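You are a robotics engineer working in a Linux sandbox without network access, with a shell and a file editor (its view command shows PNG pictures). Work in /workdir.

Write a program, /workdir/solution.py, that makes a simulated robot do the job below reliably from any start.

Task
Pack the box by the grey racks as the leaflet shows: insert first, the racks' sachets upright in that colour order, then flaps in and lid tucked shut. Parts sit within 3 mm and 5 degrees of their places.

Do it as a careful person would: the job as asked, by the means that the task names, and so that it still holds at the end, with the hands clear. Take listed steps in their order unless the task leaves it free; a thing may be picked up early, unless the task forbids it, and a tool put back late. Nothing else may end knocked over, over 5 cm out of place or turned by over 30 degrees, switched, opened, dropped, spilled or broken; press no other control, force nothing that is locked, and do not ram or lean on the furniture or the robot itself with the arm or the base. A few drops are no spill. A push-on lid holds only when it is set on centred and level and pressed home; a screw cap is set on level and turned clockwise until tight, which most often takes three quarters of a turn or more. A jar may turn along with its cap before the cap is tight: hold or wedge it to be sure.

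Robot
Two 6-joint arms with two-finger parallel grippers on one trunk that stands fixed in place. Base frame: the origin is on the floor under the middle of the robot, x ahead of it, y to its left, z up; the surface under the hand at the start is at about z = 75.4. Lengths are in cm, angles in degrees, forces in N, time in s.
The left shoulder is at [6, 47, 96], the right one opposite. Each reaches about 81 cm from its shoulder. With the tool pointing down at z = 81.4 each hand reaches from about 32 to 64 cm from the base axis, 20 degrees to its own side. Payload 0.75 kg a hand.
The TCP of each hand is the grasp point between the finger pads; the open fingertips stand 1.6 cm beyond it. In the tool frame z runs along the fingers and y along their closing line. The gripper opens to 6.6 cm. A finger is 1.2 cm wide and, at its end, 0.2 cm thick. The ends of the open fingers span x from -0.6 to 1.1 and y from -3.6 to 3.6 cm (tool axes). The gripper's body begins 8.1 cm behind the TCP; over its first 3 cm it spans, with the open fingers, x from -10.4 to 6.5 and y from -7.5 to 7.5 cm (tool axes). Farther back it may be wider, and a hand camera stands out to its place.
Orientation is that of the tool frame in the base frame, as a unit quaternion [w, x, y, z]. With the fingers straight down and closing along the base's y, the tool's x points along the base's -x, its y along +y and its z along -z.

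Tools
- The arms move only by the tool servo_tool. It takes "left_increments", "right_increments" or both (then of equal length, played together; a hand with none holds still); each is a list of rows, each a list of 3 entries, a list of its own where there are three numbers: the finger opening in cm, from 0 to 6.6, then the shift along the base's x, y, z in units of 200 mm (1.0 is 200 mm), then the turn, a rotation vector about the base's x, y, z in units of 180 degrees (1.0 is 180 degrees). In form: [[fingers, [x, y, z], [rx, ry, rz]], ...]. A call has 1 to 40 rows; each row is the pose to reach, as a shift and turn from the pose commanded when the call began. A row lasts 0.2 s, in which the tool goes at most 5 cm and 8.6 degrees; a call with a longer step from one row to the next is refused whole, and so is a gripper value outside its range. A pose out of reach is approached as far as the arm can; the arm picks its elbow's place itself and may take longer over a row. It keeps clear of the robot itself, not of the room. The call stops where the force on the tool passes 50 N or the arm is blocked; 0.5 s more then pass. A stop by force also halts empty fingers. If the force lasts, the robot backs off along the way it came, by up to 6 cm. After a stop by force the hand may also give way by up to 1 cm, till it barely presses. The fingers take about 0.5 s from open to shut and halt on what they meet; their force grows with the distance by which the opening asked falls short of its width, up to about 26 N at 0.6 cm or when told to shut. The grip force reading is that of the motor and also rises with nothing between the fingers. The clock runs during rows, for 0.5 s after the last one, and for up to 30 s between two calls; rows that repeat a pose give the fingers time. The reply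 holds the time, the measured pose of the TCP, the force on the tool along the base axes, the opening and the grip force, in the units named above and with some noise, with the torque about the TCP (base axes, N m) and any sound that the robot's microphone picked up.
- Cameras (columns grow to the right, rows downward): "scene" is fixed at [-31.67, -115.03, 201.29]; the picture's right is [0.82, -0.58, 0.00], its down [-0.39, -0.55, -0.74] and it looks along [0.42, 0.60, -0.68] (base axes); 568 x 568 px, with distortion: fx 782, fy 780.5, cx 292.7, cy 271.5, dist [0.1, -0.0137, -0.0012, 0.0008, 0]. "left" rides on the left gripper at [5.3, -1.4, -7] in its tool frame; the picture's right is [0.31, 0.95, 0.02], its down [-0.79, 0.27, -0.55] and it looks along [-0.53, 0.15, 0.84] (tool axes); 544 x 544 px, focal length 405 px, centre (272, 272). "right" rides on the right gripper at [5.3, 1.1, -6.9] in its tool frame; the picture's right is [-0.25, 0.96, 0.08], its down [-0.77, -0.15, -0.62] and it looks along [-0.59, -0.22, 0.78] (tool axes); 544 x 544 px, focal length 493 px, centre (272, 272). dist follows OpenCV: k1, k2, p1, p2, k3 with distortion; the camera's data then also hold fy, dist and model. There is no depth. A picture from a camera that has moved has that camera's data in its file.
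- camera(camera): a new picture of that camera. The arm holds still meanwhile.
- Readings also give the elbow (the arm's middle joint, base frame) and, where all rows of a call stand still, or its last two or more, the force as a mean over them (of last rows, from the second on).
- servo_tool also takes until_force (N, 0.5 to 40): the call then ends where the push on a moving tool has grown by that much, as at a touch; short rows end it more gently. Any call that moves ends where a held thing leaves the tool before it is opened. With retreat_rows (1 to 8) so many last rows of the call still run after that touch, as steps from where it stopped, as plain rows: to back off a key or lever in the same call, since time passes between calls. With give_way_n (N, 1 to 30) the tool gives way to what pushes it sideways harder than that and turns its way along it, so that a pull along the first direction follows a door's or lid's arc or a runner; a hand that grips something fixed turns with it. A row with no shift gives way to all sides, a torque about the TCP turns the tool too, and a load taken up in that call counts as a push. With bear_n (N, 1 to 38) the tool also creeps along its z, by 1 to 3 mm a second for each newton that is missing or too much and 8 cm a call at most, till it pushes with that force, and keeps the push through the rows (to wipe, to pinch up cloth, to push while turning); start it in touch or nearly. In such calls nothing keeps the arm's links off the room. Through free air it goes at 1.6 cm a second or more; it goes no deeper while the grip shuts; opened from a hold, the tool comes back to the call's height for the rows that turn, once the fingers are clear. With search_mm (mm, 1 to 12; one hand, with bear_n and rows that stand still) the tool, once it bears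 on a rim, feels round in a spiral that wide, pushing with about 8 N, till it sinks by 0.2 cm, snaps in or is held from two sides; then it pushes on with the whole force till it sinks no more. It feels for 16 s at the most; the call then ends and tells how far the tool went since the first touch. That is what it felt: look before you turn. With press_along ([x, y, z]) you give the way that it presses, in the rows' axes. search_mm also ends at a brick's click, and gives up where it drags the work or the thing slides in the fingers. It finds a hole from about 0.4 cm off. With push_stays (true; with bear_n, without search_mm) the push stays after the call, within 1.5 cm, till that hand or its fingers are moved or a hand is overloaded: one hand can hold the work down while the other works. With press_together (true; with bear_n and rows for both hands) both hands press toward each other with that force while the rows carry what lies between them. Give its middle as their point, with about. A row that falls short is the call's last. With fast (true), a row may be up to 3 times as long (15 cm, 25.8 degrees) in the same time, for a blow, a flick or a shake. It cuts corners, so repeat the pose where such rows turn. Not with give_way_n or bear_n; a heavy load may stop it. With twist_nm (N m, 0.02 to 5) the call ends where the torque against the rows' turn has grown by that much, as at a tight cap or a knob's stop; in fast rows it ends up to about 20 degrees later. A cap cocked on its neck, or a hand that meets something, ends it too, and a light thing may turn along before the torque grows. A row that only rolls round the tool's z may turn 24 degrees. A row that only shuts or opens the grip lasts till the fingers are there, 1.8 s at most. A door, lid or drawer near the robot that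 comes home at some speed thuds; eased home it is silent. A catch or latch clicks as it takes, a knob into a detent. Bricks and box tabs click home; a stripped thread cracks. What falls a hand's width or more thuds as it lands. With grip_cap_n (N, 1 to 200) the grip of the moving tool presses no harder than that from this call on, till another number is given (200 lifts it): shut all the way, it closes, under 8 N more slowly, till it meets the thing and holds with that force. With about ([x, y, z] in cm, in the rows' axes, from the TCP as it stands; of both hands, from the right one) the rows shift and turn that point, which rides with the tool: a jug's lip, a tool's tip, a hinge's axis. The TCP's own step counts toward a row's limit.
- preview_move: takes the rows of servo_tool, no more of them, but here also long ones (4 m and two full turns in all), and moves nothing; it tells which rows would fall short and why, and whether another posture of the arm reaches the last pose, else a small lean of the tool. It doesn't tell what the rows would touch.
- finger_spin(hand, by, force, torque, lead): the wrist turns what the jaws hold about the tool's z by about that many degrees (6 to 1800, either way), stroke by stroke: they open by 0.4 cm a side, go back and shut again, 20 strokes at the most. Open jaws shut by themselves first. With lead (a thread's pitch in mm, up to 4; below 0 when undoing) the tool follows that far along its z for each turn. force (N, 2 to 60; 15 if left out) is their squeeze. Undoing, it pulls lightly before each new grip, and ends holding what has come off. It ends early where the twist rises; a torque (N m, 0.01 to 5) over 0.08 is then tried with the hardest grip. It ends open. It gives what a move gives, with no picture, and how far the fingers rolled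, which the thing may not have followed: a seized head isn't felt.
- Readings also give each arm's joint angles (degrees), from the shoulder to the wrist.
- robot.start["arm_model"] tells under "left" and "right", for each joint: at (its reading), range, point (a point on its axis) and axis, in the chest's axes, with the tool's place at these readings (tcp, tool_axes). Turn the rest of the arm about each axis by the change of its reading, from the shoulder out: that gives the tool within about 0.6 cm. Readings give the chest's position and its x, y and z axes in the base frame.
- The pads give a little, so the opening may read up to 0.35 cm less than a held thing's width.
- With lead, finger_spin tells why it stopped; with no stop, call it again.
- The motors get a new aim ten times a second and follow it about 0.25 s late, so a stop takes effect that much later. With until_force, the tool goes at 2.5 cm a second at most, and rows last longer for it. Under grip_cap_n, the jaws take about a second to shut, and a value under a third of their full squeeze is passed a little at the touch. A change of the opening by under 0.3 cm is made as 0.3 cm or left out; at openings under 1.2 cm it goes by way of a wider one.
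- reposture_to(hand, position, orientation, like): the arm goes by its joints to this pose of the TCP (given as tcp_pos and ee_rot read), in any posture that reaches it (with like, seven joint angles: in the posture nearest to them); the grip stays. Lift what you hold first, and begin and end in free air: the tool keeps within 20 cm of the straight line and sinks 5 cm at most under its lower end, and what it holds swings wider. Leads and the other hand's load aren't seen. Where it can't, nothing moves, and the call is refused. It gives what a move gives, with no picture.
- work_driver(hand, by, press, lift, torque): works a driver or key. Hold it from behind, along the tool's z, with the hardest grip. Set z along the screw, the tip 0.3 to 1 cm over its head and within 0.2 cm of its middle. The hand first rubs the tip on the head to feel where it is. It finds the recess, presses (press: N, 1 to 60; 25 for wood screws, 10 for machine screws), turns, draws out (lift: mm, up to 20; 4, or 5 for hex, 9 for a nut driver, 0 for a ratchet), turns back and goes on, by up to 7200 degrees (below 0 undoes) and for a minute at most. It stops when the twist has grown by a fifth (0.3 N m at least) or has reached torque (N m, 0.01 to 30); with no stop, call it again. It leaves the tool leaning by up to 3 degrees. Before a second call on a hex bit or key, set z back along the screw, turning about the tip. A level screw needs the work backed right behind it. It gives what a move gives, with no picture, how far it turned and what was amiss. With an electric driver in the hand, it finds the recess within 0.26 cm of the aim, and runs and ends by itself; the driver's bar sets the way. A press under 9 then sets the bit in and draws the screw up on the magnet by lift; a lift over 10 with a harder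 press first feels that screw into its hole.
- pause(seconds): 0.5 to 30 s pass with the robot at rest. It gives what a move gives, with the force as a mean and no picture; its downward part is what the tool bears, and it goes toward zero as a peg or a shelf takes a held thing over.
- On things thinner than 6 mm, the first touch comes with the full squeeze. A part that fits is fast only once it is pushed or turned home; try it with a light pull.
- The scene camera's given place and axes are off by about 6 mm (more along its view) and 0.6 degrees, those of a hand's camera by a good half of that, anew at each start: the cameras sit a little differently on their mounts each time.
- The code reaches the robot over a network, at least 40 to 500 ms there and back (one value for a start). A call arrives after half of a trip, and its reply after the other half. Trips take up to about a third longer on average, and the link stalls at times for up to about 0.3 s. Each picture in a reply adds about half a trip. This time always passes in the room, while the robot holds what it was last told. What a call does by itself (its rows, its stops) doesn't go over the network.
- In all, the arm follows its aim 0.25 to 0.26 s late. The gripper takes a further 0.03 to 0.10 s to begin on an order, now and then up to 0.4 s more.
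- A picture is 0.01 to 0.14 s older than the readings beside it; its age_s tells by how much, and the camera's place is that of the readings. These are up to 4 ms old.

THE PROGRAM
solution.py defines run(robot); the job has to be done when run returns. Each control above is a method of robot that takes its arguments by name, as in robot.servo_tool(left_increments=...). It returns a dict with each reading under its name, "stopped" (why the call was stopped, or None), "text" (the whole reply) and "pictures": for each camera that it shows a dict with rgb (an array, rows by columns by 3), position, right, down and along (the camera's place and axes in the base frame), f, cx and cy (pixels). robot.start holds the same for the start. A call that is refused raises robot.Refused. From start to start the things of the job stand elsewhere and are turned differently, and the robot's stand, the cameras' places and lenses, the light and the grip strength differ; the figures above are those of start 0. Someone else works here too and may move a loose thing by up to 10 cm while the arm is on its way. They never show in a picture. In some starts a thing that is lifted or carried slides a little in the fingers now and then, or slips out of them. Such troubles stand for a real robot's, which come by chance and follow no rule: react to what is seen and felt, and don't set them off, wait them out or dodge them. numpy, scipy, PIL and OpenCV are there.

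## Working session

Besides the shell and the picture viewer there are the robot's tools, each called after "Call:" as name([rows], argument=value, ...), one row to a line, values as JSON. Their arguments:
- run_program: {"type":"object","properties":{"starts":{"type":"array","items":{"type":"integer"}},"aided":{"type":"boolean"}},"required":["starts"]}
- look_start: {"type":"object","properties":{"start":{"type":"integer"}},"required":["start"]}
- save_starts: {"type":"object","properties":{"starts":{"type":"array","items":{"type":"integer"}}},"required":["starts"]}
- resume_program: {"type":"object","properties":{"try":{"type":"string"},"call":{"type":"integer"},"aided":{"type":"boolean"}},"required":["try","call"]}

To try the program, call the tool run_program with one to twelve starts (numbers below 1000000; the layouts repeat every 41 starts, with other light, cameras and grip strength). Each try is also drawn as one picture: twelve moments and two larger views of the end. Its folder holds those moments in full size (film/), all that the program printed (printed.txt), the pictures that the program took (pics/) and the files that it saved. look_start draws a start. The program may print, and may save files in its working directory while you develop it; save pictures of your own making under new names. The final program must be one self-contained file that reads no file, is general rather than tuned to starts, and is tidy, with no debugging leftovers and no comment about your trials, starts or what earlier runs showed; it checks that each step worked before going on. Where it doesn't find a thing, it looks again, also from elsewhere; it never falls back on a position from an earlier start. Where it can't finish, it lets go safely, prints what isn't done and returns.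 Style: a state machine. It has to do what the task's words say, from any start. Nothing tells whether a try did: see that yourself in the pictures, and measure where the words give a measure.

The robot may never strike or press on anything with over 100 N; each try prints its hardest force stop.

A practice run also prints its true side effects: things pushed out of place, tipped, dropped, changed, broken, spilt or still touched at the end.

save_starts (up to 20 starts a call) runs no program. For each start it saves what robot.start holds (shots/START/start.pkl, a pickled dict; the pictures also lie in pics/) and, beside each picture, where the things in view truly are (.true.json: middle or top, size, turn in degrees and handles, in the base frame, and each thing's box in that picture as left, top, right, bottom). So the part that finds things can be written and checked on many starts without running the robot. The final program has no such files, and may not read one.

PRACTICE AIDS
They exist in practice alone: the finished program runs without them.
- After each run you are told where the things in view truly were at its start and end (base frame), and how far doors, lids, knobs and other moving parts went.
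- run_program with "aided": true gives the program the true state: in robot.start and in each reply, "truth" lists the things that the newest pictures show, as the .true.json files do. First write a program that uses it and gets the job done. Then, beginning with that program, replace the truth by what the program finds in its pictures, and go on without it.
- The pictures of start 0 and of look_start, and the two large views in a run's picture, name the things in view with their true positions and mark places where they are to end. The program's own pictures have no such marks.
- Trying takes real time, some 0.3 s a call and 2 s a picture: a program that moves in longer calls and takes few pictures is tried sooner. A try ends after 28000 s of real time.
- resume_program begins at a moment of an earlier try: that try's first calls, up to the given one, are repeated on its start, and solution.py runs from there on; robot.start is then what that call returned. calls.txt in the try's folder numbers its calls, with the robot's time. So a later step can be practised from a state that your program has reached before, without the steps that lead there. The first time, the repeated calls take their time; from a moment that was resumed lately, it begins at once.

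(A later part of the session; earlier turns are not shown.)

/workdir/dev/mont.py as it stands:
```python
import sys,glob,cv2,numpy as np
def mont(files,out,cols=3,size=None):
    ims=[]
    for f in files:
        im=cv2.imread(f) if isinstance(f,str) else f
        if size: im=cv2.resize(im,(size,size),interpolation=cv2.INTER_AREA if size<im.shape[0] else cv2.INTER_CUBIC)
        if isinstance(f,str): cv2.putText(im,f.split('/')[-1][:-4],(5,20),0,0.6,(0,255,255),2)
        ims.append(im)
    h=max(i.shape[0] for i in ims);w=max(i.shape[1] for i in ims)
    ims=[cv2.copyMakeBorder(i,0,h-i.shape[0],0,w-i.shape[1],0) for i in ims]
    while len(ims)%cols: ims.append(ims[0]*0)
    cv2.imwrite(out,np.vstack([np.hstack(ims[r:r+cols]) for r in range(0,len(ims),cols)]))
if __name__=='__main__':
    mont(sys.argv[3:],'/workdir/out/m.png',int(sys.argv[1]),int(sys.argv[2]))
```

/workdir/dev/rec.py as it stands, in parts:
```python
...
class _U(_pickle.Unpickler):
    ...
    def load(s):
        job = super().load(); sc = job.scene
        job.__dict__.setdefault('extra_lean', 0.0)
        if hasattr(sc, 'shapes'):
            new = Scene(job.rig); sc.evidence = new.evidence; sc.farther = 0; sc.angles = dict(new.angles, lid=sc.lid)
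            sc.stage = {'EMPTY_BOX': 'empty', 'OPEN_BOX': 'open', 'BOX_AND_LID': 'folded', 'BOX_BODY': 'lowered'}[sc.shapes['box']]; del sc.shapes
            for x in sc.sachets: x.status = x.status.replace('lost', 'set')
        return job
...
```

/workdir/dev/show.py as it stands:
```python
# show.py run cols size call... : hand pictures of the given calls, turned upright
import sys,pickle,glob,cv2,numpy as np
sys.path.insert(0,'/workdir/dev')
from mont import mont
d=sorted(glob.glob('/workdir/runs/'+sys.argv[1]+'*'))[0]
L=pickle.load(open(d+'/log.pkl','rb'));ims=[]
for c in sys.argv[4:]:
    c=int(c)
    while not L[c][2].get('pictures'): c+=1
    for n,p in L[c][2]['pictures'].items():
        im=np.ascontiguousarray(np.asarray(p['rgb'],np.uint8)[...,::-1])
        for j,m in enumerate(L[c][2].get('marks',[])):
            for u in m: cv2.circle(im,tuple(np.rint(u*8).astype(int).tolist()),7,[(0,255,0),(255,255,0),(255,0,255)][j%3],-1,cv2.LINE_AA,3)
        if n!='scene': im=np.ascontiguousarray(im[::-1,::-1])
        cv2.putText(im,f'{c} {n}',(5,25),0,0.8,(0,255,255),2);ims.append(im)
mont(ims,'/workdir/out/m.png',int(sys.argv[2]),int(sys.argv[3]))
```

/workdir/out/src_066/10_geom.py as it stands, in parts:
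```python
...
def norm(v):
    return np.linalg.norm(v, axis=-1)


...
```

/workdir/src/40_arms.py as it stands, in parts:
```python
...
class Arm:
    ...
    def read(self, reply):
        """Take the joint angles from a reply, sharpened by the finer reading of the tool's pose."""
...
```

```bash
cd /workdir && cat > /tmp/t.py <<'E'
import pickle,numpy as np
L=pickle.load(open('runs/067_start247/log.pkl','rb'))
for c in range(468,482):
    r=L[c][2]
    tr=r.get('truth') or []
    b=[t for t in tr if t['name']=='variety box']
    print(c,L[c][0],r.get('time_s'),r.get('right_tcp_pos'),[(t['centre'],t['yaw'],t['tilt']) for t in b][:1], [ (t['name'][:12],t.get('centre')) for t in tr if 'grape' in t['name']])
for c in (472,473,474,476):
  print(c)
  for t in L[c][2]['truth']:
    if 'grape' in t['name'] or 'flap' in t['name']: print('  ',t)
print(L[473][1]); print(L[474][1])
E
python3 /tmp/t.py; cat runs/067_start247/printed.txt | tail -5
```

```text
468 servo_tool 730.4 [46.19, -6.48, 91.04] [([44.5, -0.4, 78.4], -79.0, 0)] [('grape sachet', [46.3, -6.1, 87.8]), ('grape sachet', [45.1, -4.9, 78.4])]
469 servo_tool 731.7 [45.99, -6.17, 90.13] [([44.5, -0.4, 78.4], -79.0, 0)] [('grape sachet', [46.1, -5.7, 87.0]), ('grape sachet', [45.1, -4.9, 78.4])]
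470 camera None None [([44.5, -0.4, 78.4], -79.0, 0)] [('grape sachet', [46.1, -5.7, 86.9]), ('grape sachet', [45.1, -4.9, 78.4])]
471 servo_tool 734.7 [46.02, -6.24, 90.1] [([44.5, -0.4, 78.4], -79.0, 0)] [('grape sachet', [46.1, -5.8, 86.9]), ('grape sachet', [45.1, -4.9, 78.4])]
472 camera None None [([44.5, -0.4, 78.4], -79.0, 0)] [('grape sachet', [46.1, -5.8, 86.9]), ('grape sachet', [45.1, -4.9, 78.4])]
473 servo_tool 736.6 [45.92, -6.35, 86.6] [([45.0, -0.5, 78.4], -77.0, 0)] [('grape sachet', [46.2, -5.7, 83.6]), ('grape sachet', [45.6, -4.9, 78.4])]
474 servo_tool 738.0 [45.95, -6.42, 84.61] [([45.8, -2.1, 78.4], -83.0, 0)] [('grape sachet', [46.1, -6.1, 81.6]), ('grape sachet', [46.0, -6.2, 78.4])]
475 servo_tool 739.4 [46.05, -6.35, 82.11] [([45.8, -2.3, 78.4], -82.0, 0)] [('grape sachet', [46.3, -6.5, 79.6]), ('grape sachet', [46.0, -6.1, 78.1])]
476 servo_tool 741.0 [46.03, -6.3, 81.81] [([45.7, -2.3, 78.4], -82.0, 0)] [('grape sachet', [46.2, -6.5, 79.5]), ('grape sachet', [45.9, -6.0, 78.1])]
477 servo_tool 742.4 [45.98, -6.44, 81.36] [([45.6, -2.1, 78.4], -82.0, 0)] [('grape sachet', [46.1, -6.3, 79.7]), ('grape sachet', [45.8, -5.8, 78.2])]
478 servo_tool 743.9 [45.83, -6.47, 83.82] [([45.5, -2.1, 78.4], -82.0, 0)] [('grape sachet', [45.9, -6.4, 79.8]), ('grape sachet', [45.6, -6.0, 78.3])]
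479 servo_tool 744.7 [46.0, -6.43, 84.47] [([45.5, -2.1, 78.4], -82.0, 0)] [('grape sachet', [45.9, -6.4, 79.7]), ('grape sachet', [45.6, -6.0, 78.3])]
480 servo_tool 746.1 [45.99, -6.44, 84.57] [([45.5, -2.1, 78.4], -82.0, 0)] [('grape sachet', [45.9, -6.4, 79.7]), ('grape sachet', [45.6, -6.0, 78.3])]
481 servo_tool 747.1 [46.18, -6.33, 88.48] [([45.5, -2.1, 78.4], -82.0, 0)] [('grape sachet', [45.9, -6.4, 79.7]), ('grape sachet', [45.6, -6.0, 78.3])]
472
   {'name': 'grape sachet', 'centre': [46.1, -5.8, 86.9], 'corners': [[41.5, -6.6, 89.9], [41.7, -7.3, 84.0], [50.7, -5.1, 84.0], [50.7, -4.6, 89.9]], 'top_z': 90.0}
   {'name': 'grape sachet', 'centre': [45.1, -4.9, 78.4], 'corners': [[40.5, -5.7, 80.3], [40.6, -6.0, 75.5], [49.7, -4.2, 75.6], [49.6, -3.8, 81.4]], 'top_z': 81.5}
   {'name': 'variety box right dust flap', 'centre': [46.3, -7.8, 82.9], 'handles': [[46.1, -8.4, 83.8]], 'moves': 'turns', 'axis': [0.98, 0.19, 0.0], 'pivot': [45.9, -7.3, 81.8], 'now': 118.0, 'shut_open': [0.0, 150.0]}
   {'name': 'variety box tuck flap', 'centre': [53.8, 1.4, 92.1], 'handles': [[53.7, 1.4, 92.8]], 'moves': 'turns', 'axis': [-0.19, 0.98, 0.0], 'pivot': [54.0, 1.4, 91.2], 'now': 62.0, 'shut_open': [10.0, 80.0]}
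   {'name': 'variety box left dust flap', 'centre': [43.4, 7.1, 82.9], 'handles': [[43.0, 7.6, 83.8]], 'moves': 'turns', 'axis': [-0.98, -0.19, 0.0], 'pivot': [43.2, 6.5, 81.8], 'now': 118.0, 'shut_open': [0.0, 150.0]}
473
   {'name': 'grape sachet', 'centre': [46.2, -5.7, 83.6], 'corners': [[41.3, -6.6, 86.1], [42.1, -7.2, 80.2], [51.2, -5.1, 81.8], [50.7, -4.6, 83.7]], 'top_z': 87.1}
   {'name': 'grape sachet', 'centre': [45.6, -4.9, 78.4], 'corners': [[41.1, -5.9, 80.3], [41.1, -6.2, 75.5], [50.2, -4.1, 75.6], [50.1, -3.7, 81.4]], 'top_z': 81.5}
   {'name': 'variety box right dust flap', 'centre': [46.9, -7.9, 82.9], 'handles': [[46.7, -8.5, 83.8]], 'moves': 'turns', 'axis': [0.98, 0.22, 0.0], 'pivot': [46.5, -7.4, 81.8], 'now': 118.0, 'shut_open': [0.0, 150.0]}
   {'name': 'variety box left dust flap', 'centre': [43.6, 7.0, 82.9], 'handles': [[43.2, 7.5, 83.8]], 'moves': 'turns', 'axis': [-0.98, -0.22, 0.0], 'pivot': [43.4, 6.4, 81.8], 'now': 118.0, 'shut_open': [0.0, 150.0]}
   {'name': 'variety box tuck flap', 'centre': [54.2, 1.6, 92.1], 'handles': [[54.1, 1.5, 92.8]], 'moves': 'turns', 'axis': [-0.22, 0.98, 0.0], 'pivot': [54.4, 1.6, 91.2], 'now': 62.0, 'shut_open': [10.0, 80.0]}
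474
   {'name': 'grape sachet', 'centre': [46.1, -6.1, 81.6], 'corners': [[41.3, -6.6, 84.2], [41.9, -7.9, 78.5], [51.1, -6.4, 79.4], [50.5, -4.9, 83.6]], 'top_z': 84.8}
   {'name': 'grape sachet', 'centre': [46.0, -6.2, 78.4], 'corners': [[41.3, -6.1, 81.3], [41.4, -7.5, 75.5], [50.7, -6.3, 75.6], [50.5, -4.8, 81.2]], 'top_z': 81.3}
   {'name': 'variety box right dust flap', 'centre': [47.0, -9.6, 82.9], 'handles': [[46.8, -10.2, 83.8]], 'moves': 'turns', 'axis': [0.99, 0.12, 0.0], 'pivot': [46.6, -9.1, 81.8], 'now': 118.0, 'shut_open': [0.0, 150.0]}
   {'name': 'variety box left dust flap', 'centre': [45.2, 5.5, 82.9], 'handles': [[44.9, 6.0, 83.8]], 'moves': 'turns', 'axis': [-0.99, -0.12, 0.0], 'pivot': [45.0, 4.9, 81.8], 'now': 118.0, 'shut_open': [0.0, 150.0]}
   {'name': 'variety box tuck flap', 'centre': [55.2, -1.0, 92.1], 'handles': [[55.1, -1.0, 92.8]], 'moves': 'turns', 'axis': [-0.12, 0.99, 0.0], 'pivot': [55.4, -1.0, 91.2], 'now': 62.0, 'shut_open': [10.0, 80.0]}
476
   {'name': 'grape sachet', 'centre': [46.2, -6.5, 79.5], 'corners': [[41.4, -6.0, 81.8], [42.0, -9.2, 77.5], [51.2, -7.8, 78.1], [50.4, -4.5, 82.2]], 'top_z': 82.2}
   {'name': 'grape sachet', 'centre': [45.9, -6.0, 78.1], 'corners': [[41.1, -5.1, 80.5], [41.4, -7.8, 75.5], [50.7, -6.4, 75.5], [50.3, -3.7, 80.4]], 'top_z': 80.6}
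   {'name': 'variety box right dust flap', 'centre': [47.0, -9.8, 82.9], 'handles': [[46.8, -10.4, 83.8]], 'moves': 'turns', 'axis': [0.99, 0.14, 0.0], 'pivot': [46.7, -9.3, 81.8], 'now': 118.0, 'shut_open': [0.0, 150.0]}
   {'name': 'variety box left dust flap', 'centre': [44.9, 5.3, 82.9], 'handles': [[44.5, 5.8, 83.8]], 'moves': 'turns', 'axis': [-0.99, -0.14, 0.0], 'pivot': [44.7, 4.7, 81.8], 'now': 118.0, 'shut_open': [0.0, 150.0]}
   {'name': 'variety box tuck flap', 'centre': [55.0, -1.0, 92.1], 'handles': [[54.9, -1.0, 92.8]], 'moves': 'turns', 'axis': [-0.14, 0.99, 0.0], 'pivot': [55.2, -0.9, 91.2], 'now': 62.0, 'shut_open': [10.0, 80.0]}
{'right_increments': [[0.0, [4.8088296738413305e-05, -0.0013036045963574327, -0.04109742896794231], [0.006946729358938609, 0.0020054445712495606, -0.0032491967241191915]], [0.0, [6.754317299808576e-05, -0.002570944928768082, -0.08214850835915755], [0.013902864500218791, 0.00401927410974008, -0.006499757731210017]], [0.0, [-0.007740285695156501, -0.01887495080001056, -0.23969915040531972], [0.002276573761773338, 0.011454664546728171, -0.006209683129424532]], [0.0, [-0.008490169573852669, -0.01981007913512971, -0.27619023075004134], [0.002266922170618428, 0.011433689714500853, -0.006143785360857851]], [0.0, [-0.009234707719754098, -0.020737166021707543, -0.3126766351406246], [0.0022579898225967487, 0.011413077688413374, -0.006079622406108012]]]}
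{'right_increments': [[0.0, [0.0007151238138202842, 1.404928047468168e-05, -0.03061191569275934], [8.053596281545051e-05, 0.0004090563293797909, -0.00044112577151556183]], [0.0, [0.0014265446392553115, 2.7176110352744587e-05, -0.06126233187764214], [0.00015802286693155629, 0.0008215518530426497, -0.0008832732470344848]], [0.0, [0.00213917630615299, 4.512573322648095e-05, -0.09191152626316423], [0.00023591194418278553, 0.0012345668250502329, -0.0013264377420781233]]]}
check_sachet: the box has moved
The box is packed and shut.
```

```bash
cd /workdir && grep -E "TOP|ENDS|ribs" runs/067_start247/notes.txt | cut -c1-200; grep -n "def hang" -A16 dev/rec.py;  grep -n "def top_note" -A14 dev/rec.py
```

```text
[111 176s]   ribs 0.84 386 [-0.14 -0.03 -0.    0.02 -0.01 -0.02]
[114 181s]   ENDS [np.float64(0.0), np.float64(0.0482758620689655)] B [0.66 0.88]
[114 181s]   TOP 0 [ 0.03 -0.22] q [0.54 0.88] true [-0.02 -0.14  3.32 -2.94] ins [-0.01 -0.08]
[142 225s]   ribs 0.83 384 [ 0.12 -0.01  0.02 -0.01 -0.04  0.04]
[145 229s]   ENDS [np.float64(-0.03862068965517243), None] B [0.6 0.4]
[145 229s]   TOP 1 [-0.03 -0.1 ] q [0.63 0.6 ] true [-0.1  -0.06  3.32   nan] ins [ 0.11 -0.09]
[175 275s]   ribs 0.83 358 [-0.06 -0.02  0.    0.   -0.02 -0.07]
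[178 280s]   ENDS [np.float64(0.0), np.float64(0.11586206896551726)] B [0.66 0.67]
[178 280s]   TOP 2 [ 0.08 -0.06] q [0.55 0.67] true [ 0.12  0.01  3.32 -2.42] ins [ 0.06 -0.11]
[208 327s]   ribs 0.81 308 [ 0.01  0.11  0.   -0.   -0.03 -0.02]
[211 332s]   ENDS [np.float64(-0.18344827586206902), np.float64(-0.09655172413793106)] B [0.44 0.45]
[211 332s]   TOP 3 [-0.11 -0.22] q [0.68 0.45] true [-0.07 -0.21  3.32 -5.35] ins [0.07 0.  ]
[240 376s]   ribs 0.80 274 [ 0.02  0.    0.   -0.01 -0.03  0.09]
[243 380s]   ENDS [np.float64(-0.08689655172413796), np.float64(0.0772413793103448)] B [0.39 0.81]
[243 380s]   TOP 4 [0.03 0.02] q [0.49 0.81] true [ 0.05 -0.05  3.32   nan] ins [0.09 0.  ]
[273 428s]   ribs 0.81 228 [-0.   -0.01  0.   -0.01 -0.02  0.12]
[276 432s]   ENDS [np.float64(0.0579310344827586), np.float64(-0.08689655172413796)] B [0.32 0.58]
[276 432s]   TOP 5 [-0.05 -0.02] q [0.39 0.58] true [-0.04 -0.07  3.32 -1.45] ins [ 0.09 -0.01]
[304 476s]   ribs 0.82 157 [ 0.04  0.    0.   -0.01 -0.01  0.1 ]
[307 480s]   ENDS [np.float64(-0.11586206896551726), np.float64(-0.009655172413793128)] B [0.55 0.73]
[307 480s]   TOP 6 [-0.03 -0.1 ] q [0.51 0.73] true [-0.03 -0.09  3.32   nan] ins [ 0.13 -0.01]
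[338 527s]   ribs 0.83 128 [ 0.02 -0.02  0.   -0.   -0.01 -0.  ]
[341 531s]   ENDS [np.float64(-0.05793103448275866), np.float64(-0.12551724137931036)] B [0.26 0.37]
[341 531s]   TOP 7 [-0.1 -0.3] q [0.48 0.37] true [-0.03 -0.22  3.32 -6.34] ins [ 0.15 -0.03]
[368 574s]   ribs 0.84 73 [ 0.01  0.01  0.    0.   -0.    0.05]
[371 578s]   ENDS [np.float64(-0.33793103448275863), np.float64(-0.44413793103448285)] B [0.27 0.39]
[371 578s]   TOP 8 [-0.39  0.03] q [0.14 0.39] true [-0.38 -0.13  3.32   nan] ins [ 0.16 -0.02]
[395 615s]   ribs 0.84 70 [-0.01 -0.   -0.    0.   -0.   -0.09]
[398 619s]   ENDS [np.float64(-0.33793103448275863), np.float64(-0.4055172413793104)] B [0.34 0.39]
[398 619s]   TOP 8 [-0.36  0.25] q [0.17 0.39] true [-0.34 -0.03  3.32  4.38] ins [ 0.15 -0.02]
[424 659s]   ribs 0.83 70 [-0.   -0.   -0.   -0.   -0.   -0.02]
[427 663s]   ENDS [np.float64(-0.28), np.float64(-0.35724137931034483)] B [0.33 0.4 ]
[427 663s]   TOP 8 [-0.31  0.21] q [0.16 0.4 ] true [-0.19  0.05  3.32  3.42] ins [ 0.15 -0.02]
[451 699s]   ribs 0.85 56 [-0.    0.06 -0.   -0.   -0.   -0.06]
[454 704s]   ENDS [np.float64(-0.10620689655172416), np.float64(-0.4055172413793104)] B [0.33 0.39]
[454 704s]   TOP 8 [-0.31  0.11] q [0.13 0.39] true [-0.27 -0.06  3.32   nan] ins [0.15 0.04]
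[483 749s]   ribs 0.79 35 [ 0.   -0.11 -0.    0.01 -0.    0.06]
[493 772s]   ribs 0.74 30 [ 0.01  0.13 -0.    0.01  0.   -0.07]
[496 776s]   ENDS [None, None] B [0.11]
[496 776s]   TOP 9 [ 0.   -0.08] q [0.21 0.11] true [nan nan nan nan] ins [0.16 0.06]
65:def hang(job):
66-    if not _true_box(): return
67-    B, k, _ = _true_box(); M = inv(job.scene.box) @ job.held()
68-    a = min((apply(inv(B @ M), t['corners'] + [t['centre']]) for t in true_things('sachet')), key=lambda a: norm(a[4] + [0, 0, 3]))
69-    note('  HANG', a[4] + [0, 0, 2.95 * k], 'bot', a[a[:, 2] < -4.4, 1], 'top', a[a[:, 2] > -1.4, 1])
70-_TOP = Shape([[_c[0], _c[1]]], step=1.2)
71-def top_note(job, s, *q):
72-    t = _true_sachets().get(s.slot, [np.nan] * 4) if _true_box() else [np.nan] * 4
73-    note('  TOP', s.slot, np.array(s.offset), 'q', np.array(q), 'true', np.array(t), 'ins', job.scene.insert_in_box[:2, 3])
74-def tell(job, hand):
75-    if not _true_box(): return
76-    B, k, b = _true_box(); w = job.rig.arms[hand].width / 2; now = lambda n: (_last(n) or {}).get('now')
77-    note('  TELL', hand[0], apply(inv(B) @ job.world.hand(hand), [.76, -SIDE[hand] * w, 1.6]) / k, 'lid', now('lid'), 'b', 100 - now('tuck flap'), 'w', 2 * w, 'G', _REC.log[-1][2][hand + '_grip_force'], 'lean %.0f' % np.degrees(SIDE[hand] * np.arctan2(*(inv(B) @ job.world.hand(hand))[[2, 0], 1] * [1, SIDE[hand]])), b['centre'], b['yaw'], b['tilt'], _REC.log[-1][2].get('heard') or '', 'flaps', now('left dust flap'), now('right dust flap'))
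78-def truly(job):
79-    if _true_box(): note('  TRUE lid', _last('lid')['now'], 'b', 100 - _last('tuck flap')['now'])
80-def _safe(f):
81-    def g(*a, **k):
71:def top_note(job, s, *q):
72-    t = _true_sachets().get(s.slot, [np.nan] * 4) if _true_box() else [np.nan] * 4
73-    note('  TOP', s.slot, np.array(s.offset), 'q', np.array(q), 'true', np.array(t), 'ins', job.scene.insert_in_box[:2, 3])
74-def tell(job, hand):
75-    if not _true_box(): return
76-    B, k, b = _true_box(); w = job.rig.arms[hand].width / 2; now = lambda n: (_last(n) or {}).get('now')
77-    note('  TELL', hand[0], apply(inv(B) @ job.world.hand(hand), [.76, -SIDE[hand] * w, 1.6]) / k, 'lid', now('lid'), 'b', 100 - now('tuck flap'), 'w', 2 * w, 'G', _REC.log[-1][2][hand + '_grip_force'], 'lean %.0f' % np.degrees(SIDE[hand] * np.arctan2(*(inv(B) @ job.world.hand(hand))[[2, 0], 1] * [1, SIDE[hand]])), b['centre'], b['yaw'], b['tilt'], _REC.log[-1][2].get('heard') or '', 'flaps', now('left dust flap'), now('right dust flap'))
78-def truly(job):
79-    if _true_box(): note('  TRUE lid', _last('lid')['now'], 'b', 100 - _last('tuck flap')['now'])
80-def _safe(f):
81-    def g(*a, **k):
82-        try: f(*a, **k)
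83-        except Exception as e: _REC.lines.append('[0 0s] DEVERR %s %r' % (f.__name__, e))
84-    return g
85-for _n in 'note mark compare sachets trace hang top_note tell truly'.split(): globals()[_n] = _safe(globals()[_n])
```

```bash
cd /workdir && cat src/40_arms.py
```

```text
# ---------------------------------------------------------------- the robot

class Trouble(Exception):
    """A step did not work."""


class Arm:
    """One arm's kinematics, its readings and the play that friction gives its joints."""

    JOINTS, WRIST_BEND = [0, 1, 3, 4, 5, 6], 4

    def __init__(self, start, hand):
        model = start["arm_model"][hand]
        chest = pose(Rotation.from_matrix(np.transpose(start["chest axes"])).as_rotvec(degrees=True),
                     start["chest position"])
        self.hand = hand
        self.home = np.array(model["at"])[self.JOINTS]
        self.range = np.array(model["range"])[self.JOINTS] + (2.5, -2.5)
        self.points = apply(chest, model["point"])[self.JOINTS]
        self.axes = unit(np.array(model["axis"])[self.JOINTS] @ chest[:3, :3].T)
        self.tool = chest @ pose(Rotation.from_matrix(np.transpose(model["tool_axes"])).as_rotvec(degrees=True),
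                                 model["tcp"])
        self.shoulder, elbow, wrist = self.points[[1, 2, 4]]
        upper, outward = elbow - self.shoulder, unit((wrist - self.shoulder) * (1, 1, 0))
        self.upper, self.fore = norm(upper), norm(wrist - elbow)
        self.least_rise = np.arctan2(upper[2], upper @ outward) - np.radians(self.range[1, 1] - self.home[1])
        self.wrist = apply(inv(self.tool), wrist)
        self.lead = np.zeros(6)
        self.opening = float(np.clip(start[hand + "_gripper_width"], 0, 6.6))
        self.mount = None
        self.read(start)

    def read(self, reply):
        """Take the joint angles from a reply, sharpened by the finer reading of the tool's pose."""
        joints = np.array(reply[self.hand + "_joint angles"])[self.JOINTS]
        T, J = self.forward(joints, slopes=True)
        weights = np.array([50, 50, 50, 8, 8, 8])
        A = np.vstack([J * weights[:, None], 20 * np.eye(6)])
        b = np.r_[np.concatenate(gap(T, read_pose(reply, self.hand))) * weights, np.zeros(6)]
        self.joints = joints + np.linalg.lstsq(A, b, rcond=None)[0]
        self.width, self.grip_force = reply[self.hand + "_gripper_width"], reply[self.hand + "_grip_force"]
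        self.squeezes = self.grip_force > 2 and self.width > 0.03
        self.reading = read_pose(reply, self.hand)

    def forward(self, joints, slopes=False):
        T, axes, points = np.eye(4), [], []
        for axis, point, angle in zip(self.axes, self.points, joints - self.home):
            axes.append(T[:3, :3] @ axis)
            points.append(apply(T, point))
            link = pose(axis * angle)
            link[:3, 3] = point - link[:3, :3] @ point
            T = T @ link
        T = T @ self.tool
        if not slopes:
            return T
        return T, np.hstack([np.radians(np.cross(axes, T[:3, 3] - points)), axes]).T

    def inverse(self, goal, joints):
        """The joint angles near the given ones that reach the goal, or None."""
        weights = np.array([1, 1, 1, 0.3, 0.3, 0.3])
        for _ in range(40):
            T, J = self.forward(joints, slopes=True)
            error, J = np.concatenate(gap(T, goal)) * weights, J * weights[:, None]
            if norm(error) < 0.003:
                return joints
            step = np.linalg.solve(J.T @ J + 1e-5 * np.eye(6), J.T @ error)
            joints = np.clip(joints + step * min(1, 15 / np.abs(step).max()), *self.range.T)
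        return None

    def slack(self, wrist):
        """How much farther out the wrist could be, the upper arm pointing at it as nearly as the shoulder allows."""
        out, up = norm((wrist - self.shoulder)[..., :2]), wrist[..., 2] - self.shoulder[2]
        rise = np.maximum(np.arctan2(up, out), self.least_rise)
        return self.fore - np.hypot(out - self.upper * np.cos(rise), up - self.upper * np.sin(rise))

    def slack_in_reach(self, T):
        return self.slack(apply(T, self.wrist))

    def wrist_bend(self, T):
        """How far the tool points below the forearm's line. Where that is nil, the wrist turns over."""
        reach = apply(T, self.wrist) - self.shoulder
        span, outward = norm(reach), unit(reach * (1, 1, 0))
        dip = np.arccos(min((span ** 2 + self.fore ** 2 - self.upper ** 2) / (2 * span * self.fore), 1))
        return np.degrees(np.arctan2(reach[2], reach @ outward) - dip - np.arctan2(T[2, 2], T[:3, 2] @ outward))

    def within_reach(self, T, pivot, slack):
        """The tool pose T, leant about the pivot by up to 20 degrees if the arm's reach demands it."""
        axis = unit(np.cross(apply(T, self.wrist) - pivot, self.shoulder - pivot))
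        for _ in range(100):
            if self.slack_in_reach(T) > slack:
                break
            T = pose(0.2 * axis, pivot) @ shift(*-pivot) @ T
        return T

    def play(self, T):
        """How far each joint's aim must lead before it moves; the shoulder's grows with its load."""
        out = norm((apply(T, self.wrist) - self.shoulder)[:2])
        return np.array([0.07, max(0.4, 0.0235 * out), 0.35, 0.15, 0.15, 0.05])

    def aims(self, path):
        """Aims that lead each joint through the path of joint angles in spite of its play and its lag."""
        at, lead, step, aims = self.joints, self.lead, np.zeros(6), []
        for joints in path:
            if ((np.abs(step) > 2) & (step * (joints - at) < 0)).any():
                aims += [at + lead] * 2
            step = joints - at
            goes = (np.abs(step) > 0.08) | (step * lead > 1e-4)
            lead = np.where(goes, np.sign(step) * self.play(self.forward(joints)), lead)
            if not aims and np.abs(lead - self.lead).max() > 0.5:
                aims.append(at + lead)
            at = np.where(goes, joints, at)
            aims.append(at + lead)
        return aims, lead


class World:
    """A Kalman filter over the arms' errors, the table's height, the scale and the things' places."""

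    WOBBLE = np.array([0.07, 0.07, 0.05, 0.2, 0.2, 0.2])
    THINGS = ("box", "insert")

    def __init__(self, arms):
        self.arms = arms
        priors = {"table": ([75.2], [1.0]), "scale": ([1.0], [0.025])}
        for hand in HANDS:
            priors[hand, "joints"] = np.zeros(6), [0.6, 1.0, 1.2, 1.5, 2.5, 3.5]
            priors[hand, "base"] = np.zeros(3), [0.3, 0.3, 0.3]
            priors[hand, "wobble"] = np.zeros(6), self.WOBBLE
        for name in self.THINGS:
            priors[name] = np.zeros(3), [1, 1, 1]
        ends = np.cumsum([len(mean) for mean, _ in priors.values()])
        self.part = {key: slice(end - len(priors[key][0]), end) for key, end in zip(priors, ends)}
        self.x = np.concatenate([mean for mean, _ in priors.values()])
        self.P = spread(*np.concatenate([sigma for _, sigma in priors.values()]))

    @property
    def scale(self):
        return self.x[self.part["scale"]][0]

    @property
    def table(self):
        return self.x[self.part["table"]][0]

    def thing(self, name, x=None):
        x = self.x if x is None else x
        px, py, yaw = x[self.part[name]]
        return pose((0, 0, yaw), (px, py, x[self.part["table"]][0]))

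    def hand(self, hand, joints=None, x=None):
        """The true pose of a hand's tool."""
        x, arm = self.x if x is None else x, self.arms[hand]
        T = arm.forward((arm.joints if joints is None else joints) + x[self.part[hand, "joints"]])
        wobble = x[self.part[hand, "wobble"]]
        return moved(T, x[self.part[hand, "base"]] + wobble[:3], wobble[3:])

    def joints_for(self, hand, T, near):
        """The joint readings at which a hand is truly at T, or None."""
        offsets, base, wobble = (self.x[self.part[hand, key]] for key in ("joints", "base", "wobble"))
        arm, T = self.arms[hand], moved(T, -base - wobble[:3], -wobble[3:])
        joints = arm.inverse(arm.within_reach(T, apply(T, FINGERTIPS), 0.15), near + offsets)
        return None if joints is None else joints - offsets

    def camera(self, picture, x=None):
        return self.hand(picture.hand, picture.joints, x) @ self.arms[picture.hand].mount

    def view(self, picture, T, x=None):
        """The pose T in a picture's camera axes, in nominal lengths."""
        x = self.x if x is None else x
        seen = inv(self.camera(picture, x)) @ T
        seen[:3, 3] /= x[self.part["scale"]][0]
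        return seen

    def unview(self, picture, seen):
        T = seen.copy()
        T[:3, 3] *= self.scale
        return self.camera(picture) @ T

    def fade(self, key, keep, sigmas):
        part = self.part[key]
        self.P[part, :] *= keep
        self.P[:, part] *= keep
        self.P[part, part] += spread(*sigmas)

    def hand_went(self, hand, distance):
        keep = np.exp(-distance / 25)
        self.x[self.part[hand, "wobble"]] *= keep
        self.fade((hand, "wobble"), keep, self.WOBBLE * np.sqrt(1 - keep ** 2))

    def put(self, name, T, doubt):
        """Take a thing to be about at T, whatever was known of it."""
        self.x[self.part[name]] = T[0, 3], T[1, 3], yaw_of(T)
        self.fade(name, 0, (doubt, doubt, 5 * doubt))

    def loosen(self, name, doubt):
        self.fade(name, 1, (doubt, doubt, 5 * doubt))

    def expect(self, name, picture):
        """A thing's expected pose in a picture, its slopes by the state and its covariance."""
        expected = self.view(picture, self.thing(name))
        A = np.zeros((6, len(self.x)))
        for key in ("table", "scale", name, *((picture.hand, k) for k in ("joints", "base", "wobble"))):
            for i in range(len(self.x))[self.part[key]]:
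                x = self.x.copy()
                x[i] += 1e-3
                A[:, i] = difference(expected, self.view(picture, self.thing(name, x), x)) / 1e-3
        return expected, A, A @ self.P @ A.T + spread(0.03, 0.03, 0.04, 0.2, 0.2, 0.1)

    def measure(self, name, picture, shape, least=0.6, widths=(8, 5, 3, 2, 1.2), start=None):
        """Fit a thing in a picture and learn from it if the fit is good. Gives the fit, or None."""
        expected, A, cov = self.expect(name, picture)
        fit = fit_shape(picture, shape, expected, cov, widths, start)
        if fit.support < least or fit.change @ np.linalg.solve(cov, fit.change) > 60:
            return None
        gain = self.P @ A.T @ np.linalg.inv(cov)
        self.x += gain @ fit.change
        self.P -= gain @ (cov - fit.cov) @ gain.T
        self.P = (self.P + self.P.T) / 2
        return fit


class Rig:
    """Moves the hands to true poses and takes their pictures."""

    def __init__(self, robot):
        self.robot = robot
        self.arms = {hand: Arm(robot.start, hand) for hand in HANDS}
        self.world = World(self.arms)

    def look(self, hand):
        arm = self.arms[hand]
        raw = self.robot.camera(camera=hand)["pictures"][hand]
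        picture = Picture(raw, hand, arm.joints)
        if arm.mount is None:
            axes = Rotation.from_matrix(np.column_stack([raw["right"], raw["down"], raw["along"]]))
            given = inv(arm.reading) @ pose(axes.as_rotvec(degrees=True), raw["position"])
            arm.mount = camera_on_hand(picture, given, arm.width)
            if arm.mount is None:
                raise Trouble(f"the {hand} camera doesn't show its fingers")
        for piece in FINGER_PIECES:
            for corners in both_sides([np.add(piece, [0, arm.width / 2, 0])]):
                picture.cover(apply(inv(arm.mount), corners))
        return picture

    def path(self, hand, poses, speed):
        """Joint angles, one set a row, along straight lines through the poses; None if out of reach."""
        here, joints, path = self.world.hand(hand), self.arms[hand].joints, []
        for goal in poses:
            by, turn = gap(here, goal)
            rows = int(np.ceil(max(norm(by) / (0.2 * speed), norm(turn) / min(7.0, 0.6 * speed + 1), 1e-6)))
            for part in np.arange(1, rows + 1) / rows:
                joints = self.world.joints_for(hand, moved(here, part * by, part * turn), joints)
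                if joints is None:
                    return None
                path.append(joints)
            here = goal
        return path

    def go(self, hand, *poses, **how):
        return self.go_both({hand: poses}, **how)

    def go_both(self, routes, speed=16.0, opening=None, rest=1, touching=False, **options):
        """Take each hand through its poses. Gives the reason if the robot stopped early."""
        aimed, leads, before = {}, {}, {}
        for hand, poses in routes.items():
            arm, path = self.arms[hand], self.path(hand, poses, speed)
            if path is None:
                raise Trouble(f"a place is out of the {hand} hand's reach")
            aims, leads[hand] = arm.aims(path)
            aimed[hand] = self.within_row_limits(arm, [arm.joints + arm.lead] + aims)
            before[hand] = arm.joints
            arm.opening = arm.opening if opening is None else float(opening)
        length = max(len(aims) for aims in aimed.values()) + rest
        stopped = None
        for first in range(0, length - 1, 40):
            rows = {}
            for hand, aims in aimed.items():
                arm = self.arms[hand]
                base, *goals = [arm.forward(aims[min(i, len(aims) - 1)]) for i in range(first, min(first + 41, length))]
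                rows[hand + "_increments"] = [[arm.opening, (by / 20).tolist(), (turn / 180).tolist()]
                                              for by, turn in (gap(base, goal) for goal in goals)]
            reply = self.robot.servo_tool(**rows, **options)
            for arm in self.arms.values():
                arm.read(reply)
            stopped = reply["stopped"] or ("a row fell short" if "hand out of reach" in reply["text"] else None)
            if stopped:
                break
        for hand, aims in aimed.items():
            arm = self.arms[hand]
            behind, play = aims[-1] - arm.joints, arm.play(arm.reading)
            went = arm.joints - before[hand]
            if stopped:
                arm.lead = np.zeros(6)
            elif touching:
                arm.lead = behind
            else:
                far = np.ptp(aims, axis=0) > 2 * play + 0.5
                slid = np.abs(went) > np.where(np.sign(went) * behind > -0.3 * play, 0.12, 0.3)
                arm.lead = np.select([far, slid], [leads[hand], np.sign(went) * play], behind).clip(-play, play)
            self.world.hand_went(hand, np.abs(went).max())
        return stopped

    @staticmethod
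    def within_row_limits(arm, aims):
        out = aims[:1]
        for a, b in zip(aims, aims[1:]):
            by, turn = gap(arm.forward(a), arm.forward(b))
            out += list(np.linspace(a, b, int(max(norm(by) / 4.6, norm(turn) / 8.0, np.abs(b - a).max() / 15)) + 2)[1:])
        return out

    def move(self, hand, *poses, **how):
        stopped = self.go(hand, *poses, **how)
        if stopped:
            raise Trouble(f"the {hand} hand was stopped: {stopped}")

    def bend_wrist(self, hand):
        """Bend a wrist that is straight or bent backward the usual way, lest the next path turn it over."""
        arm = self.arms[hand]
        if arm.joints[Arm.WRIST_BEND] < 4:
            like = np.r_[arm.joints[:3], 0, 12, wrap(arm.joints[3] + arm.joints[5])]
            turn = np.roll(Rotation.from_matrix(arm.forward(like)[:3, :3]).as_quat(), 1)
            arm.read(self.robot.reposture_to(hand=hand, position=(arm.reading[:3, 3] + (0, 0, 3)).tolist(),
                                             orientation=turn.tolist(), like=np.insert(like, 2, 0).tolist()))
            arm.lead = np.zeros(6)
            note('  BENT', hand, like, arm.joints)  #D

    def lift(self, hand, height, **how):
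        """Raise a hand; one that was pressing on something takes more than one go."""
        goal = moved(self.world.hand(hand), (0, 0, height))
        for _ in range(4):
            self.move(hand, goal, **how)
            if goal[2, 3] - self.world.hand(hand)[2, 3] < 0.3 + 0.1 * height:
                return
            note('  RELIFT', float(height), float(goal[2, 3] - self.world.hand(hand)[2, 3]))  #D

    def settle(self, hand, goal, within, hop=1.4):
        """Come down on the goal, and again from above until the hand is there: short steps are followed poorly.

        Part of each miss is chance, so only part of it is made up for. Gives the last miss."""
        aim, held_up = goal, 0
        for hops in range(7):
            self.move(hand, *[moved(aim, (0, 0, hop))] * (hops > 0), aim, speed=4.5, rest=0)
            by, _ = gap(goal, self.world.hand(hand))
            aim, miss = moved(goal, 0.35 * by.clip(-0.5, 0.5) * (1, 1, hops > 0)), apply(rot_z(-yaw_of(goal)), by)
            note('  settle', hand[0], hops, miss)  #D
            held_up += miss[2] > 0.7
            if held_up == 2 or (np.abs(miss) < np.multiply(within, 1 + 0.12 * hops)).all():
                break
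        return miss

    def grip(self, hand, opening, **options):
        """Work the fingers with the arm at rest. Gives the opening that they reach."""
        self.go(hand, opening=opening, rest=3, touching=True, **options)
        return self.arms[hand].width
```

```bash
cd /workdir && awk '/^\[34[1-9] |^\[3[5-9][0-9] |^\[4[0-5][0-9] /' runs/067_start247/notes.txt | grep -vE "measure|ribs" | cut -c1-170; python3 dev/show.py 067_start247 4 400 357 359 368 370 386 395 397 398 
```

```text
[341 531s]   ENDS [np.float64(-0.05793103448275866), np.float64(-0.12551724137931036)] B [0.26 0.37]
[341 531s]   TOP 7 [-0.1 -0.3] q [0.48 0.37] true [-0.03 -0.22  3.32 -6.34] ins [ 0.15 -0.03]
[341 531s] == place_box 7 right
[341 531s] == take_sachet 8 right
[344 538s]   sight 0.64 [-0.   -0.08 -0.   -0.   -0.    1.  ]
[346 541s]   sight 0.46 [ 0.    0.08  0.    0.   -0.   -0.  ]
[349 546s]   settle r 0 [-0.1  -0.02  0.02]
[350 549s]   pitch 20 width 0.22
[352 552s] == aim_sachet 8 right
[356 559s]   settle r 0 [-0.11  0.21  0.11]
[357 559s]   held 0.49 0.83 [-0.06  0.05 -0.15 -3.03  0.42 -1.18]
[357 559s]   HANG [ 0.09 -0.    0.05] bot [-0.31] top [-0.08 -0.1   0.11]
[359 562s]   held 0.64 0.83 [ 0.17 -0.19 -0.06  0.37 -0.27  0.53]
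[359 562s]   HANG [-0.05  0.19  0.19] bot [-0.09] top [0.17 0.07 0.27]
[359 562s] == set_sachet 8 right
[361 565s]   settle r 0 [ 0.07 -0.12 -0.01]
[361 565s]   HANG [-0.73  0.26  0.11] bot [0.22 0.04] top [ 0.18 -0.11]
[362 567s]   settle r 0 [-0.02 -0.12 -0.04]
[362 567s]   TRACE low ctl [ 0.09 -0.37  0.01] roll 5 true [-0.48 -0.12  3.52   nan] prev [-0.13 -5.35] [43.1, -0.2, 78.4] -84.00 0
[362 567s] == release_sachet 8 right
[365 571s]   TRACE test ctl [ 0.03 -0.3   2.5 ] roll 5 true [-0.38 -0.13  3.32   nan] prev [-0.03   nan] [43.1, -0.2, 78.4] -84.00 0
[366 572s] == check_sachet 8 right
[371 578s]   ENDS [np.float64(-0.33793103448275863), np.float64(-0.44413793103448285)] B [0.27 0.39]
[371 578s]   TOP 8 [-0.39  0.03] q [0.14 0.39] true [-0.38 -0.13  3.32   nan] ins [ 0.16 -0.02]
[371 578s] == retake_sachet 8 right
[374 586s]   settle r 0 [ 0.08 -0.08  0.11]
[375 587s]   settle r 0 [ 0.05 -0.12 -0.1 ]
[376 589s]   pitch 20 width 0.26
[378 592s] == aim_sachet 8 right
[382 598s]   settle r 0 [-0.18 -0.08  0.17]
[383 598s]   held 0.51 0.83 [-0.    0.05 -0.17 -4.08  0.28 -3.32]
[383 598s]   HANG [0.02 0.08 0.13] bot [-0.22 -0.  ] top [-0.12  0.2 ]
[385 601s]   held 0.68 0.83 [ 0.07 -0.1  -0.03 -0.08 -0.21  0.12]
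[385 601s]   HANG [-0.07  0.18  0.19] bot [-0.11  0.1 ] top [-0.02  0.2 ]
[385 601s] == set_sachet 8 right
[387 604s]   settle r 0 [ 0.06 -0.18 -0.09]
[388 606s]   settle r 1 [-0.04 -0.11 -0.02]
[388 606s]   HANG [-0.6   0.24  0.23] bot [0.29 0.12] top [ 0.05 -0.02]
[389 608s]   settle r 0 [-0.02 -0.05  0.02]
[389 608s]   TRACE low ctl [ 0.18 -0.3   0.06] roll 6 true [-0.35 -0.13  3.52   nan] prev [-0.14   nan] [43.5, -0.4, 78.4] -83.00 0
[389 608s] == release_sachet 8 right
[392 612s]   TRACE test ctl [ 0.08 -0.07  2.55] roll 6 true [-0.34 -0.03  3.32  4.38] prev [-0.04   nan] [43.5, -0.4, 78.4] -83.00 0
[393 613s] == check_sachet 8 right
[398 619s]   ENDS [np.float64(-0.33793103448275863), np.float64(-0.4055172413793104)] B [0.34 0.39]
[398 619s]   TOP 8 [-0.36  0.25] q [0.17 0.39] true [-0.34 -0.03  3.32  4.38] ins [ 0.15 -0.02]
[398 619s] == retake_sachet 8 right
[401 627s]   settle r 0 [-0.03 -0.19  0.05]
[402 628s]   settle r 1 [ 0.03 -0.03  0.  ]
[403 630s]   settle r 0 [ 0.02 -0.14  0.12]
[404 631s]   pitch 20 width 0.25
[406 634s] == aim_sachet 8 right
[410 640s]   settle r 0 [ 0.02 -0.18  0.13]
[411 640s]   held 0.53 0.83 [ 0.01  0.03 -0.13 -3.55  0.37 -2.06]
[411 640s]   HANG [0.13 0.05 0.11] bot [-0.15  0.  ] top [-0.07  0.19]
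[413 644s]   held 0.71 0.84 [ 0.08 -0.12 -0.04  0.05 -0.22  0.26]
[413 644s]   HANG [0.04 0.17 0.18] bot [-0.01  0.1 ] top [0.08 0.29]
[413 644s] == set_sachet 8 right
[415 647s]   settle r 0 [-0.05 -0.24 -0.12]
[416 648s]   settle r 1 [0.02 0.01 0.18]
[416 648s]   HANG [-0.65  0.28  0.22] bot [0.38 0.12] top [ 0.15 -0.01]
[417 650s]   settle r 0 [-0.02 -0.19 -0.04]
[418 651s]   settle r 1 [-0.05  0.05 -0.11]
[418 651s]   TRACE low ctl [ 0.24 -0.19 -0.06] roll 6 true [-0.19  0.05  3.42   nan] prev [-0.05   nan] [43.9, -0.4, 78.4] -81.00 0
[418 651s] == release_sachet 8 right
[421 656s]   TRACE test ctl [ 0.18 -0.13  2.5 ] roll 6 true [-0.19  0.05  3.32  3.42] prev [0.05  nan] [43.9, -0.4, 78.4] -81.00 0
[422 657s] == check_sachet 8 right
[427 663s]   ENDS [np.float64(-0.28), np.float64(-0.35724137931034483)] B [0.33 0.4 ]
[427 663s]   TOP 8 [-0.31  0.21] q [0.16 0.4 ] true [-0.19  0.05  3.32  3.42] ins [ 0.15 -0.02]
[427 663s] == retake_sachet 8 right
[430 671s]   settle r 0 [-0.08  0.    0.19]
[431 672s]   settle r 0 [ 0.04 -0.01  0.02]
[432 673s]   pitch 20 width 0.25
[434 676s] == aim_sachet 8 right
[438 682s]   settle r 0 [-0.11 -0.16  0.13]
[439 682s]   held 0.51 0.82 [ 0.01  0.05 -0.14 -4.9   0.54 -2.88]
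[439 682s]   HANG [0.13 0.02 0.12] bot [-0.17 -0.06] top [-0.06  0.06]
[441 686s]   held 0.69 0.83 [ 0.08 -0.11 -0.04 -0.01 -0.22  0.18]
[441 686s]   HANG [0.04 0.13 0.09] bot [-0.05  0.03] top [0.06 0.15]
[441 686s] == set_sachet 8 right
[443 689s]   settle r 0 [ 0.1  -0.21  0.01]
[444 691s]   settle r 1 [-0.04 -0.07  0.17]
[444 691s]   HANG [-0.77  0.26  0.13] bot [0.32 0.11] top [ 0.11 -0.08]
[445 692s]   settle r 0 [-0.03 -0.02 -0.09]
[445 692s]   TRACE low ctl [ 0.35 -0.27 -0.04] roll 7 true [-0.27 -0.06  3.42   nan] prev [0.04 3.33] [44.5, -0.4, 78.4] -79.00 0
[445 692s] == release_sachet 8 right
[448 696s]   TRACE test ctl [ 0.41 -0.03  2.83] roll 7 true [-0.27 -0.06  3.32   nan] prev [0.04 2.86] [44.5, -0.4, 78.4] -79.00 0
[449 698s] == check_sachet 8 right
[451 699s]   search box 0.75
[454 704s]   ENDS [np.float64(-0.10620689655172416), np.float64(-0.4055172413793104)] B [0.33 0.39]
[454 704s]   TOP 8 [-0.31  0.11] q [0.13 0.39] true [-0.27 -0.06  3.32   nan] ins [0.15 0.04]
[454 704s] == place_box 8 right
[454 704s] == take_sachet 9 right
[457 711s]   sight 0.51 [ 0.08 -0.08  0.    0.   -0.   -0.  ]
[459 714s]   sight 0.41 [ 0.    0.08 -0.    0.   -0.    1.  ]
```

View /workdir/out/m.png

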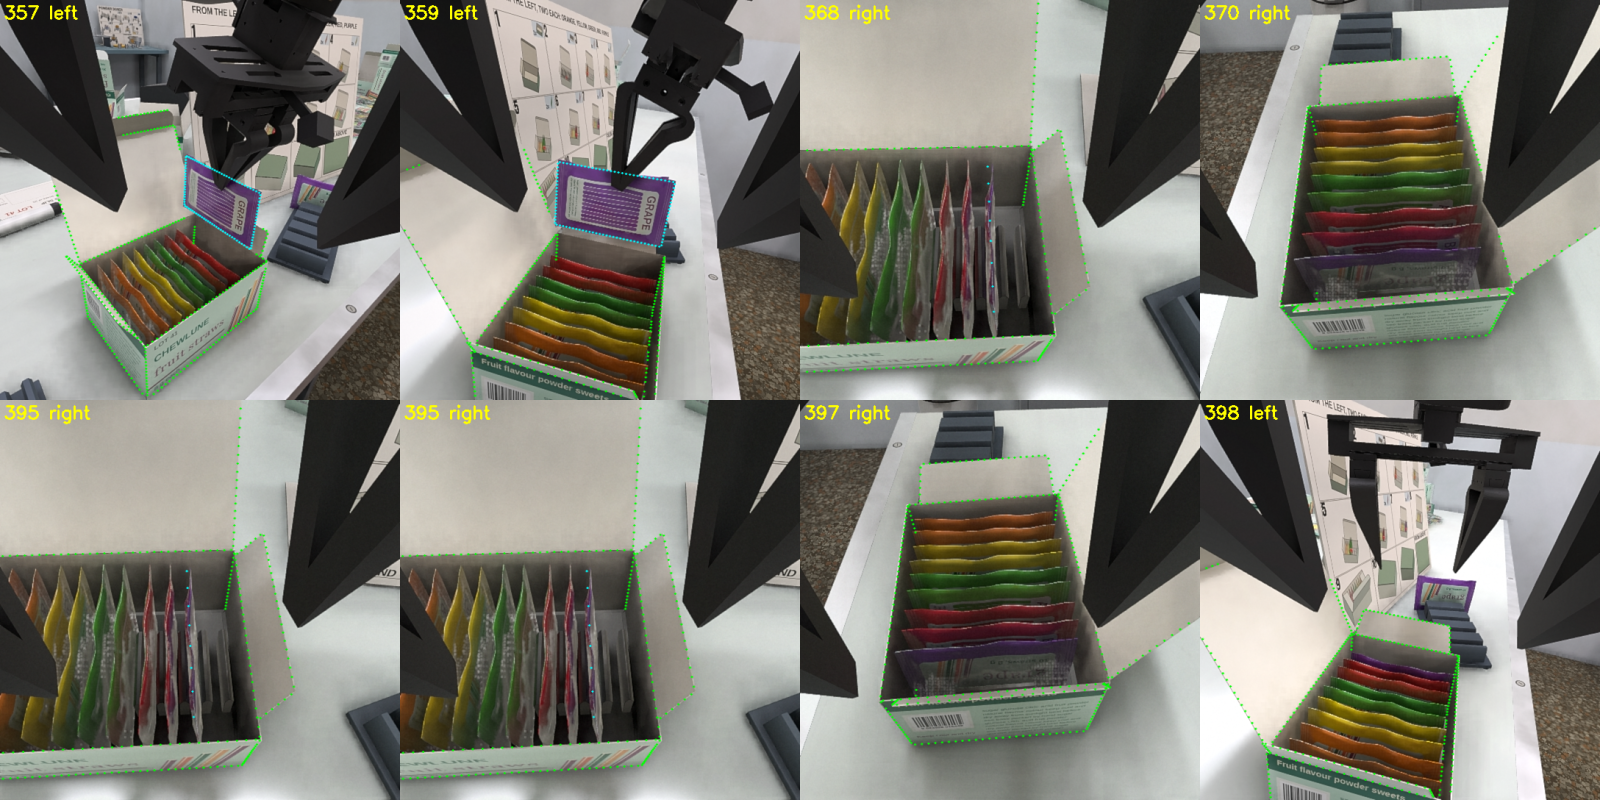

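```bash
cd /workdir && cat > dev/pushed.py <<'E'
# pushed.py RUNS: box displacement during set_sachet's calls
import sys,glob,pickle,re,numpy as np
n=0;rows=[]
for pat in sys.argv[1:]:
  for d in sorted(glob.glob('/workdir/runs/'+pat+'*')):
    try: L=pickle.load(open(d+'/log.pkl','rb'))
    except Exception: continue
    N=open(d+'/notes.txt').read().split('\n')
    st=[(int(m.group(1)),m.group(2),m.group(3)) for l in N for m in [re.match(r'\[(\d+) \d+s\] == (\w+)(.*)',l)] if m]
    def box(c):
        b=[t for t in L[c][2].get('truth') or [] if t['name']=='variety box']
        return np.r_[b[0]['centre'][:2],b[0]['yaw']] if b else None
    for (c,s,rest),(c2,_,_) in zip(st,st[1:]):
        if s!='set_sachet': continue
        n+=1; hand=rest.split()[1]
        b0,b1,b2=box(c),box(c+1),box(c2)
        if b0 is None or b1 is None or b2 is None: continue
        r=np.array([x[1] for x in L[c+1][1][hand+'_increments']])*20
        dz=np.diff(np.r_[0,r[:,2]])
        flip=int(np.argmax(np.abs(dz+0.8))) if np.abs(dz+0.8).max()>0.7 else -1
        rows.append((flip,np.linalg.norm((b1-b0)[:2])))
        if np.linalg.norm((b2-b0)[:2])>0.25:
            print(d[-12:],c,rest,'first',(b1-b0).round(1),'all',(b2-b0).round(1),'box',b0,'dz',dz.round(1), np.array(L[c+1][2][hand+'_joint angles']).round(0))
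rows=np.array(rows);print(n)
for f in np.unique(rows[:,0]): k=rows[:,0]==f;print('flip',f,k.sum(),(rows[k,1]>0.15).sum())
E
python3 dev/pushed.py 062 064 067
```

```text
064_start239 103  0 right first [0. 0. 0.] all [ 0.  -0.3  1. ] box [ 42.5  -1.1 -90. ] dz [-2.5 -0.9 -0.9  0.   0.  -1.1 -0.7 -0.7] [ 65.  57.   0.  42. -37.  74.  78.]
067_start247 359  8 right first [0.4 0.  2. ] all [0.4 0.  2. ] box [ 42.7  -0.2 -86. ] dz [ 2.3 -0.8 -0.8 -3.  -0.7 -0.7] [ 52.  36.   0.  76. -15.  54.  54.]
067_start247 385  8 right first [0.4 0.  2. ] all [ 0.4 -0.1  2. ] box [ 43.1  -0.3 -85. ] dz [ 2.3 -0.9 -0.9  0.   0.  -3.  -0.7 -0.7] [ 51.  36.   0.  77. -13.  50.  48.]
067_start247 413  8 right first [0.5 0.  2. ] all [0.4 0.  2. ] box [ 43.5  -0.4 -83. ] dz [ 2.4 -0.9 -0.9 -3.1 -0.7 -0.7] [ 50.  37.   0.  75. -12.  52.  46.]
067_start247 441  8 right first [0.7 0.  2. ] all [0.6 0.  2. ] box [ 43.9  -0.4 -81. ] dz [ 2.4 -0.9 -0.9  0.   0.  -3.1 -0.7 -0.7] [ 49.  37.   0.  75. -10.  50.  41.]
067_start247 472  9 right first [ 0.5 -0.1  2. ] all [ 1.2 -1.9 -3. ] box [ 44.5  -0.4 -79. ] dz [-0.8 -0.8 -3.2 -0.7 -0.7] [ 50.  40.   0.  68. -16.  59.  44.]
067_start252 148  1 right first [0. 0. 0.] all [ 0.1 -0.3  0. ] box [ 41.2   0.1 -94. ] dz [ 0.4 -0.8 -0.8  0.   0.  -1.1 -0.7 -0.7] [ 68.  56.   0.  44. -39.  74.  80.]
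067_start252 180  2 left first [0. 0. 0.] all [ 0.  -0.4  0. ] box [ 41.3  -0.2 -94. ] dz [-0.7 -0.7 -0.7 -3.1 -0.7 -0.7] [ 57.  37.   0.  74. -18.  55.  60.]
067_start299 240  3 right first [0. 0. 0.] all [0.3 0.4 0. ] box [ 44.6  11.8 -50. ] dz [-0.7 -0.7 -0.7 -0.7 -0.7] [ 61.  55.   0.  51. -25.  35.  35.]
355
flip -1.0 67 0
flip 0.0 223 4
flip 1.0 2 0
flip 2.0 36 1
flip 3.0 10 0
flip 4.0 15 0
flip 5.0 2 0
```

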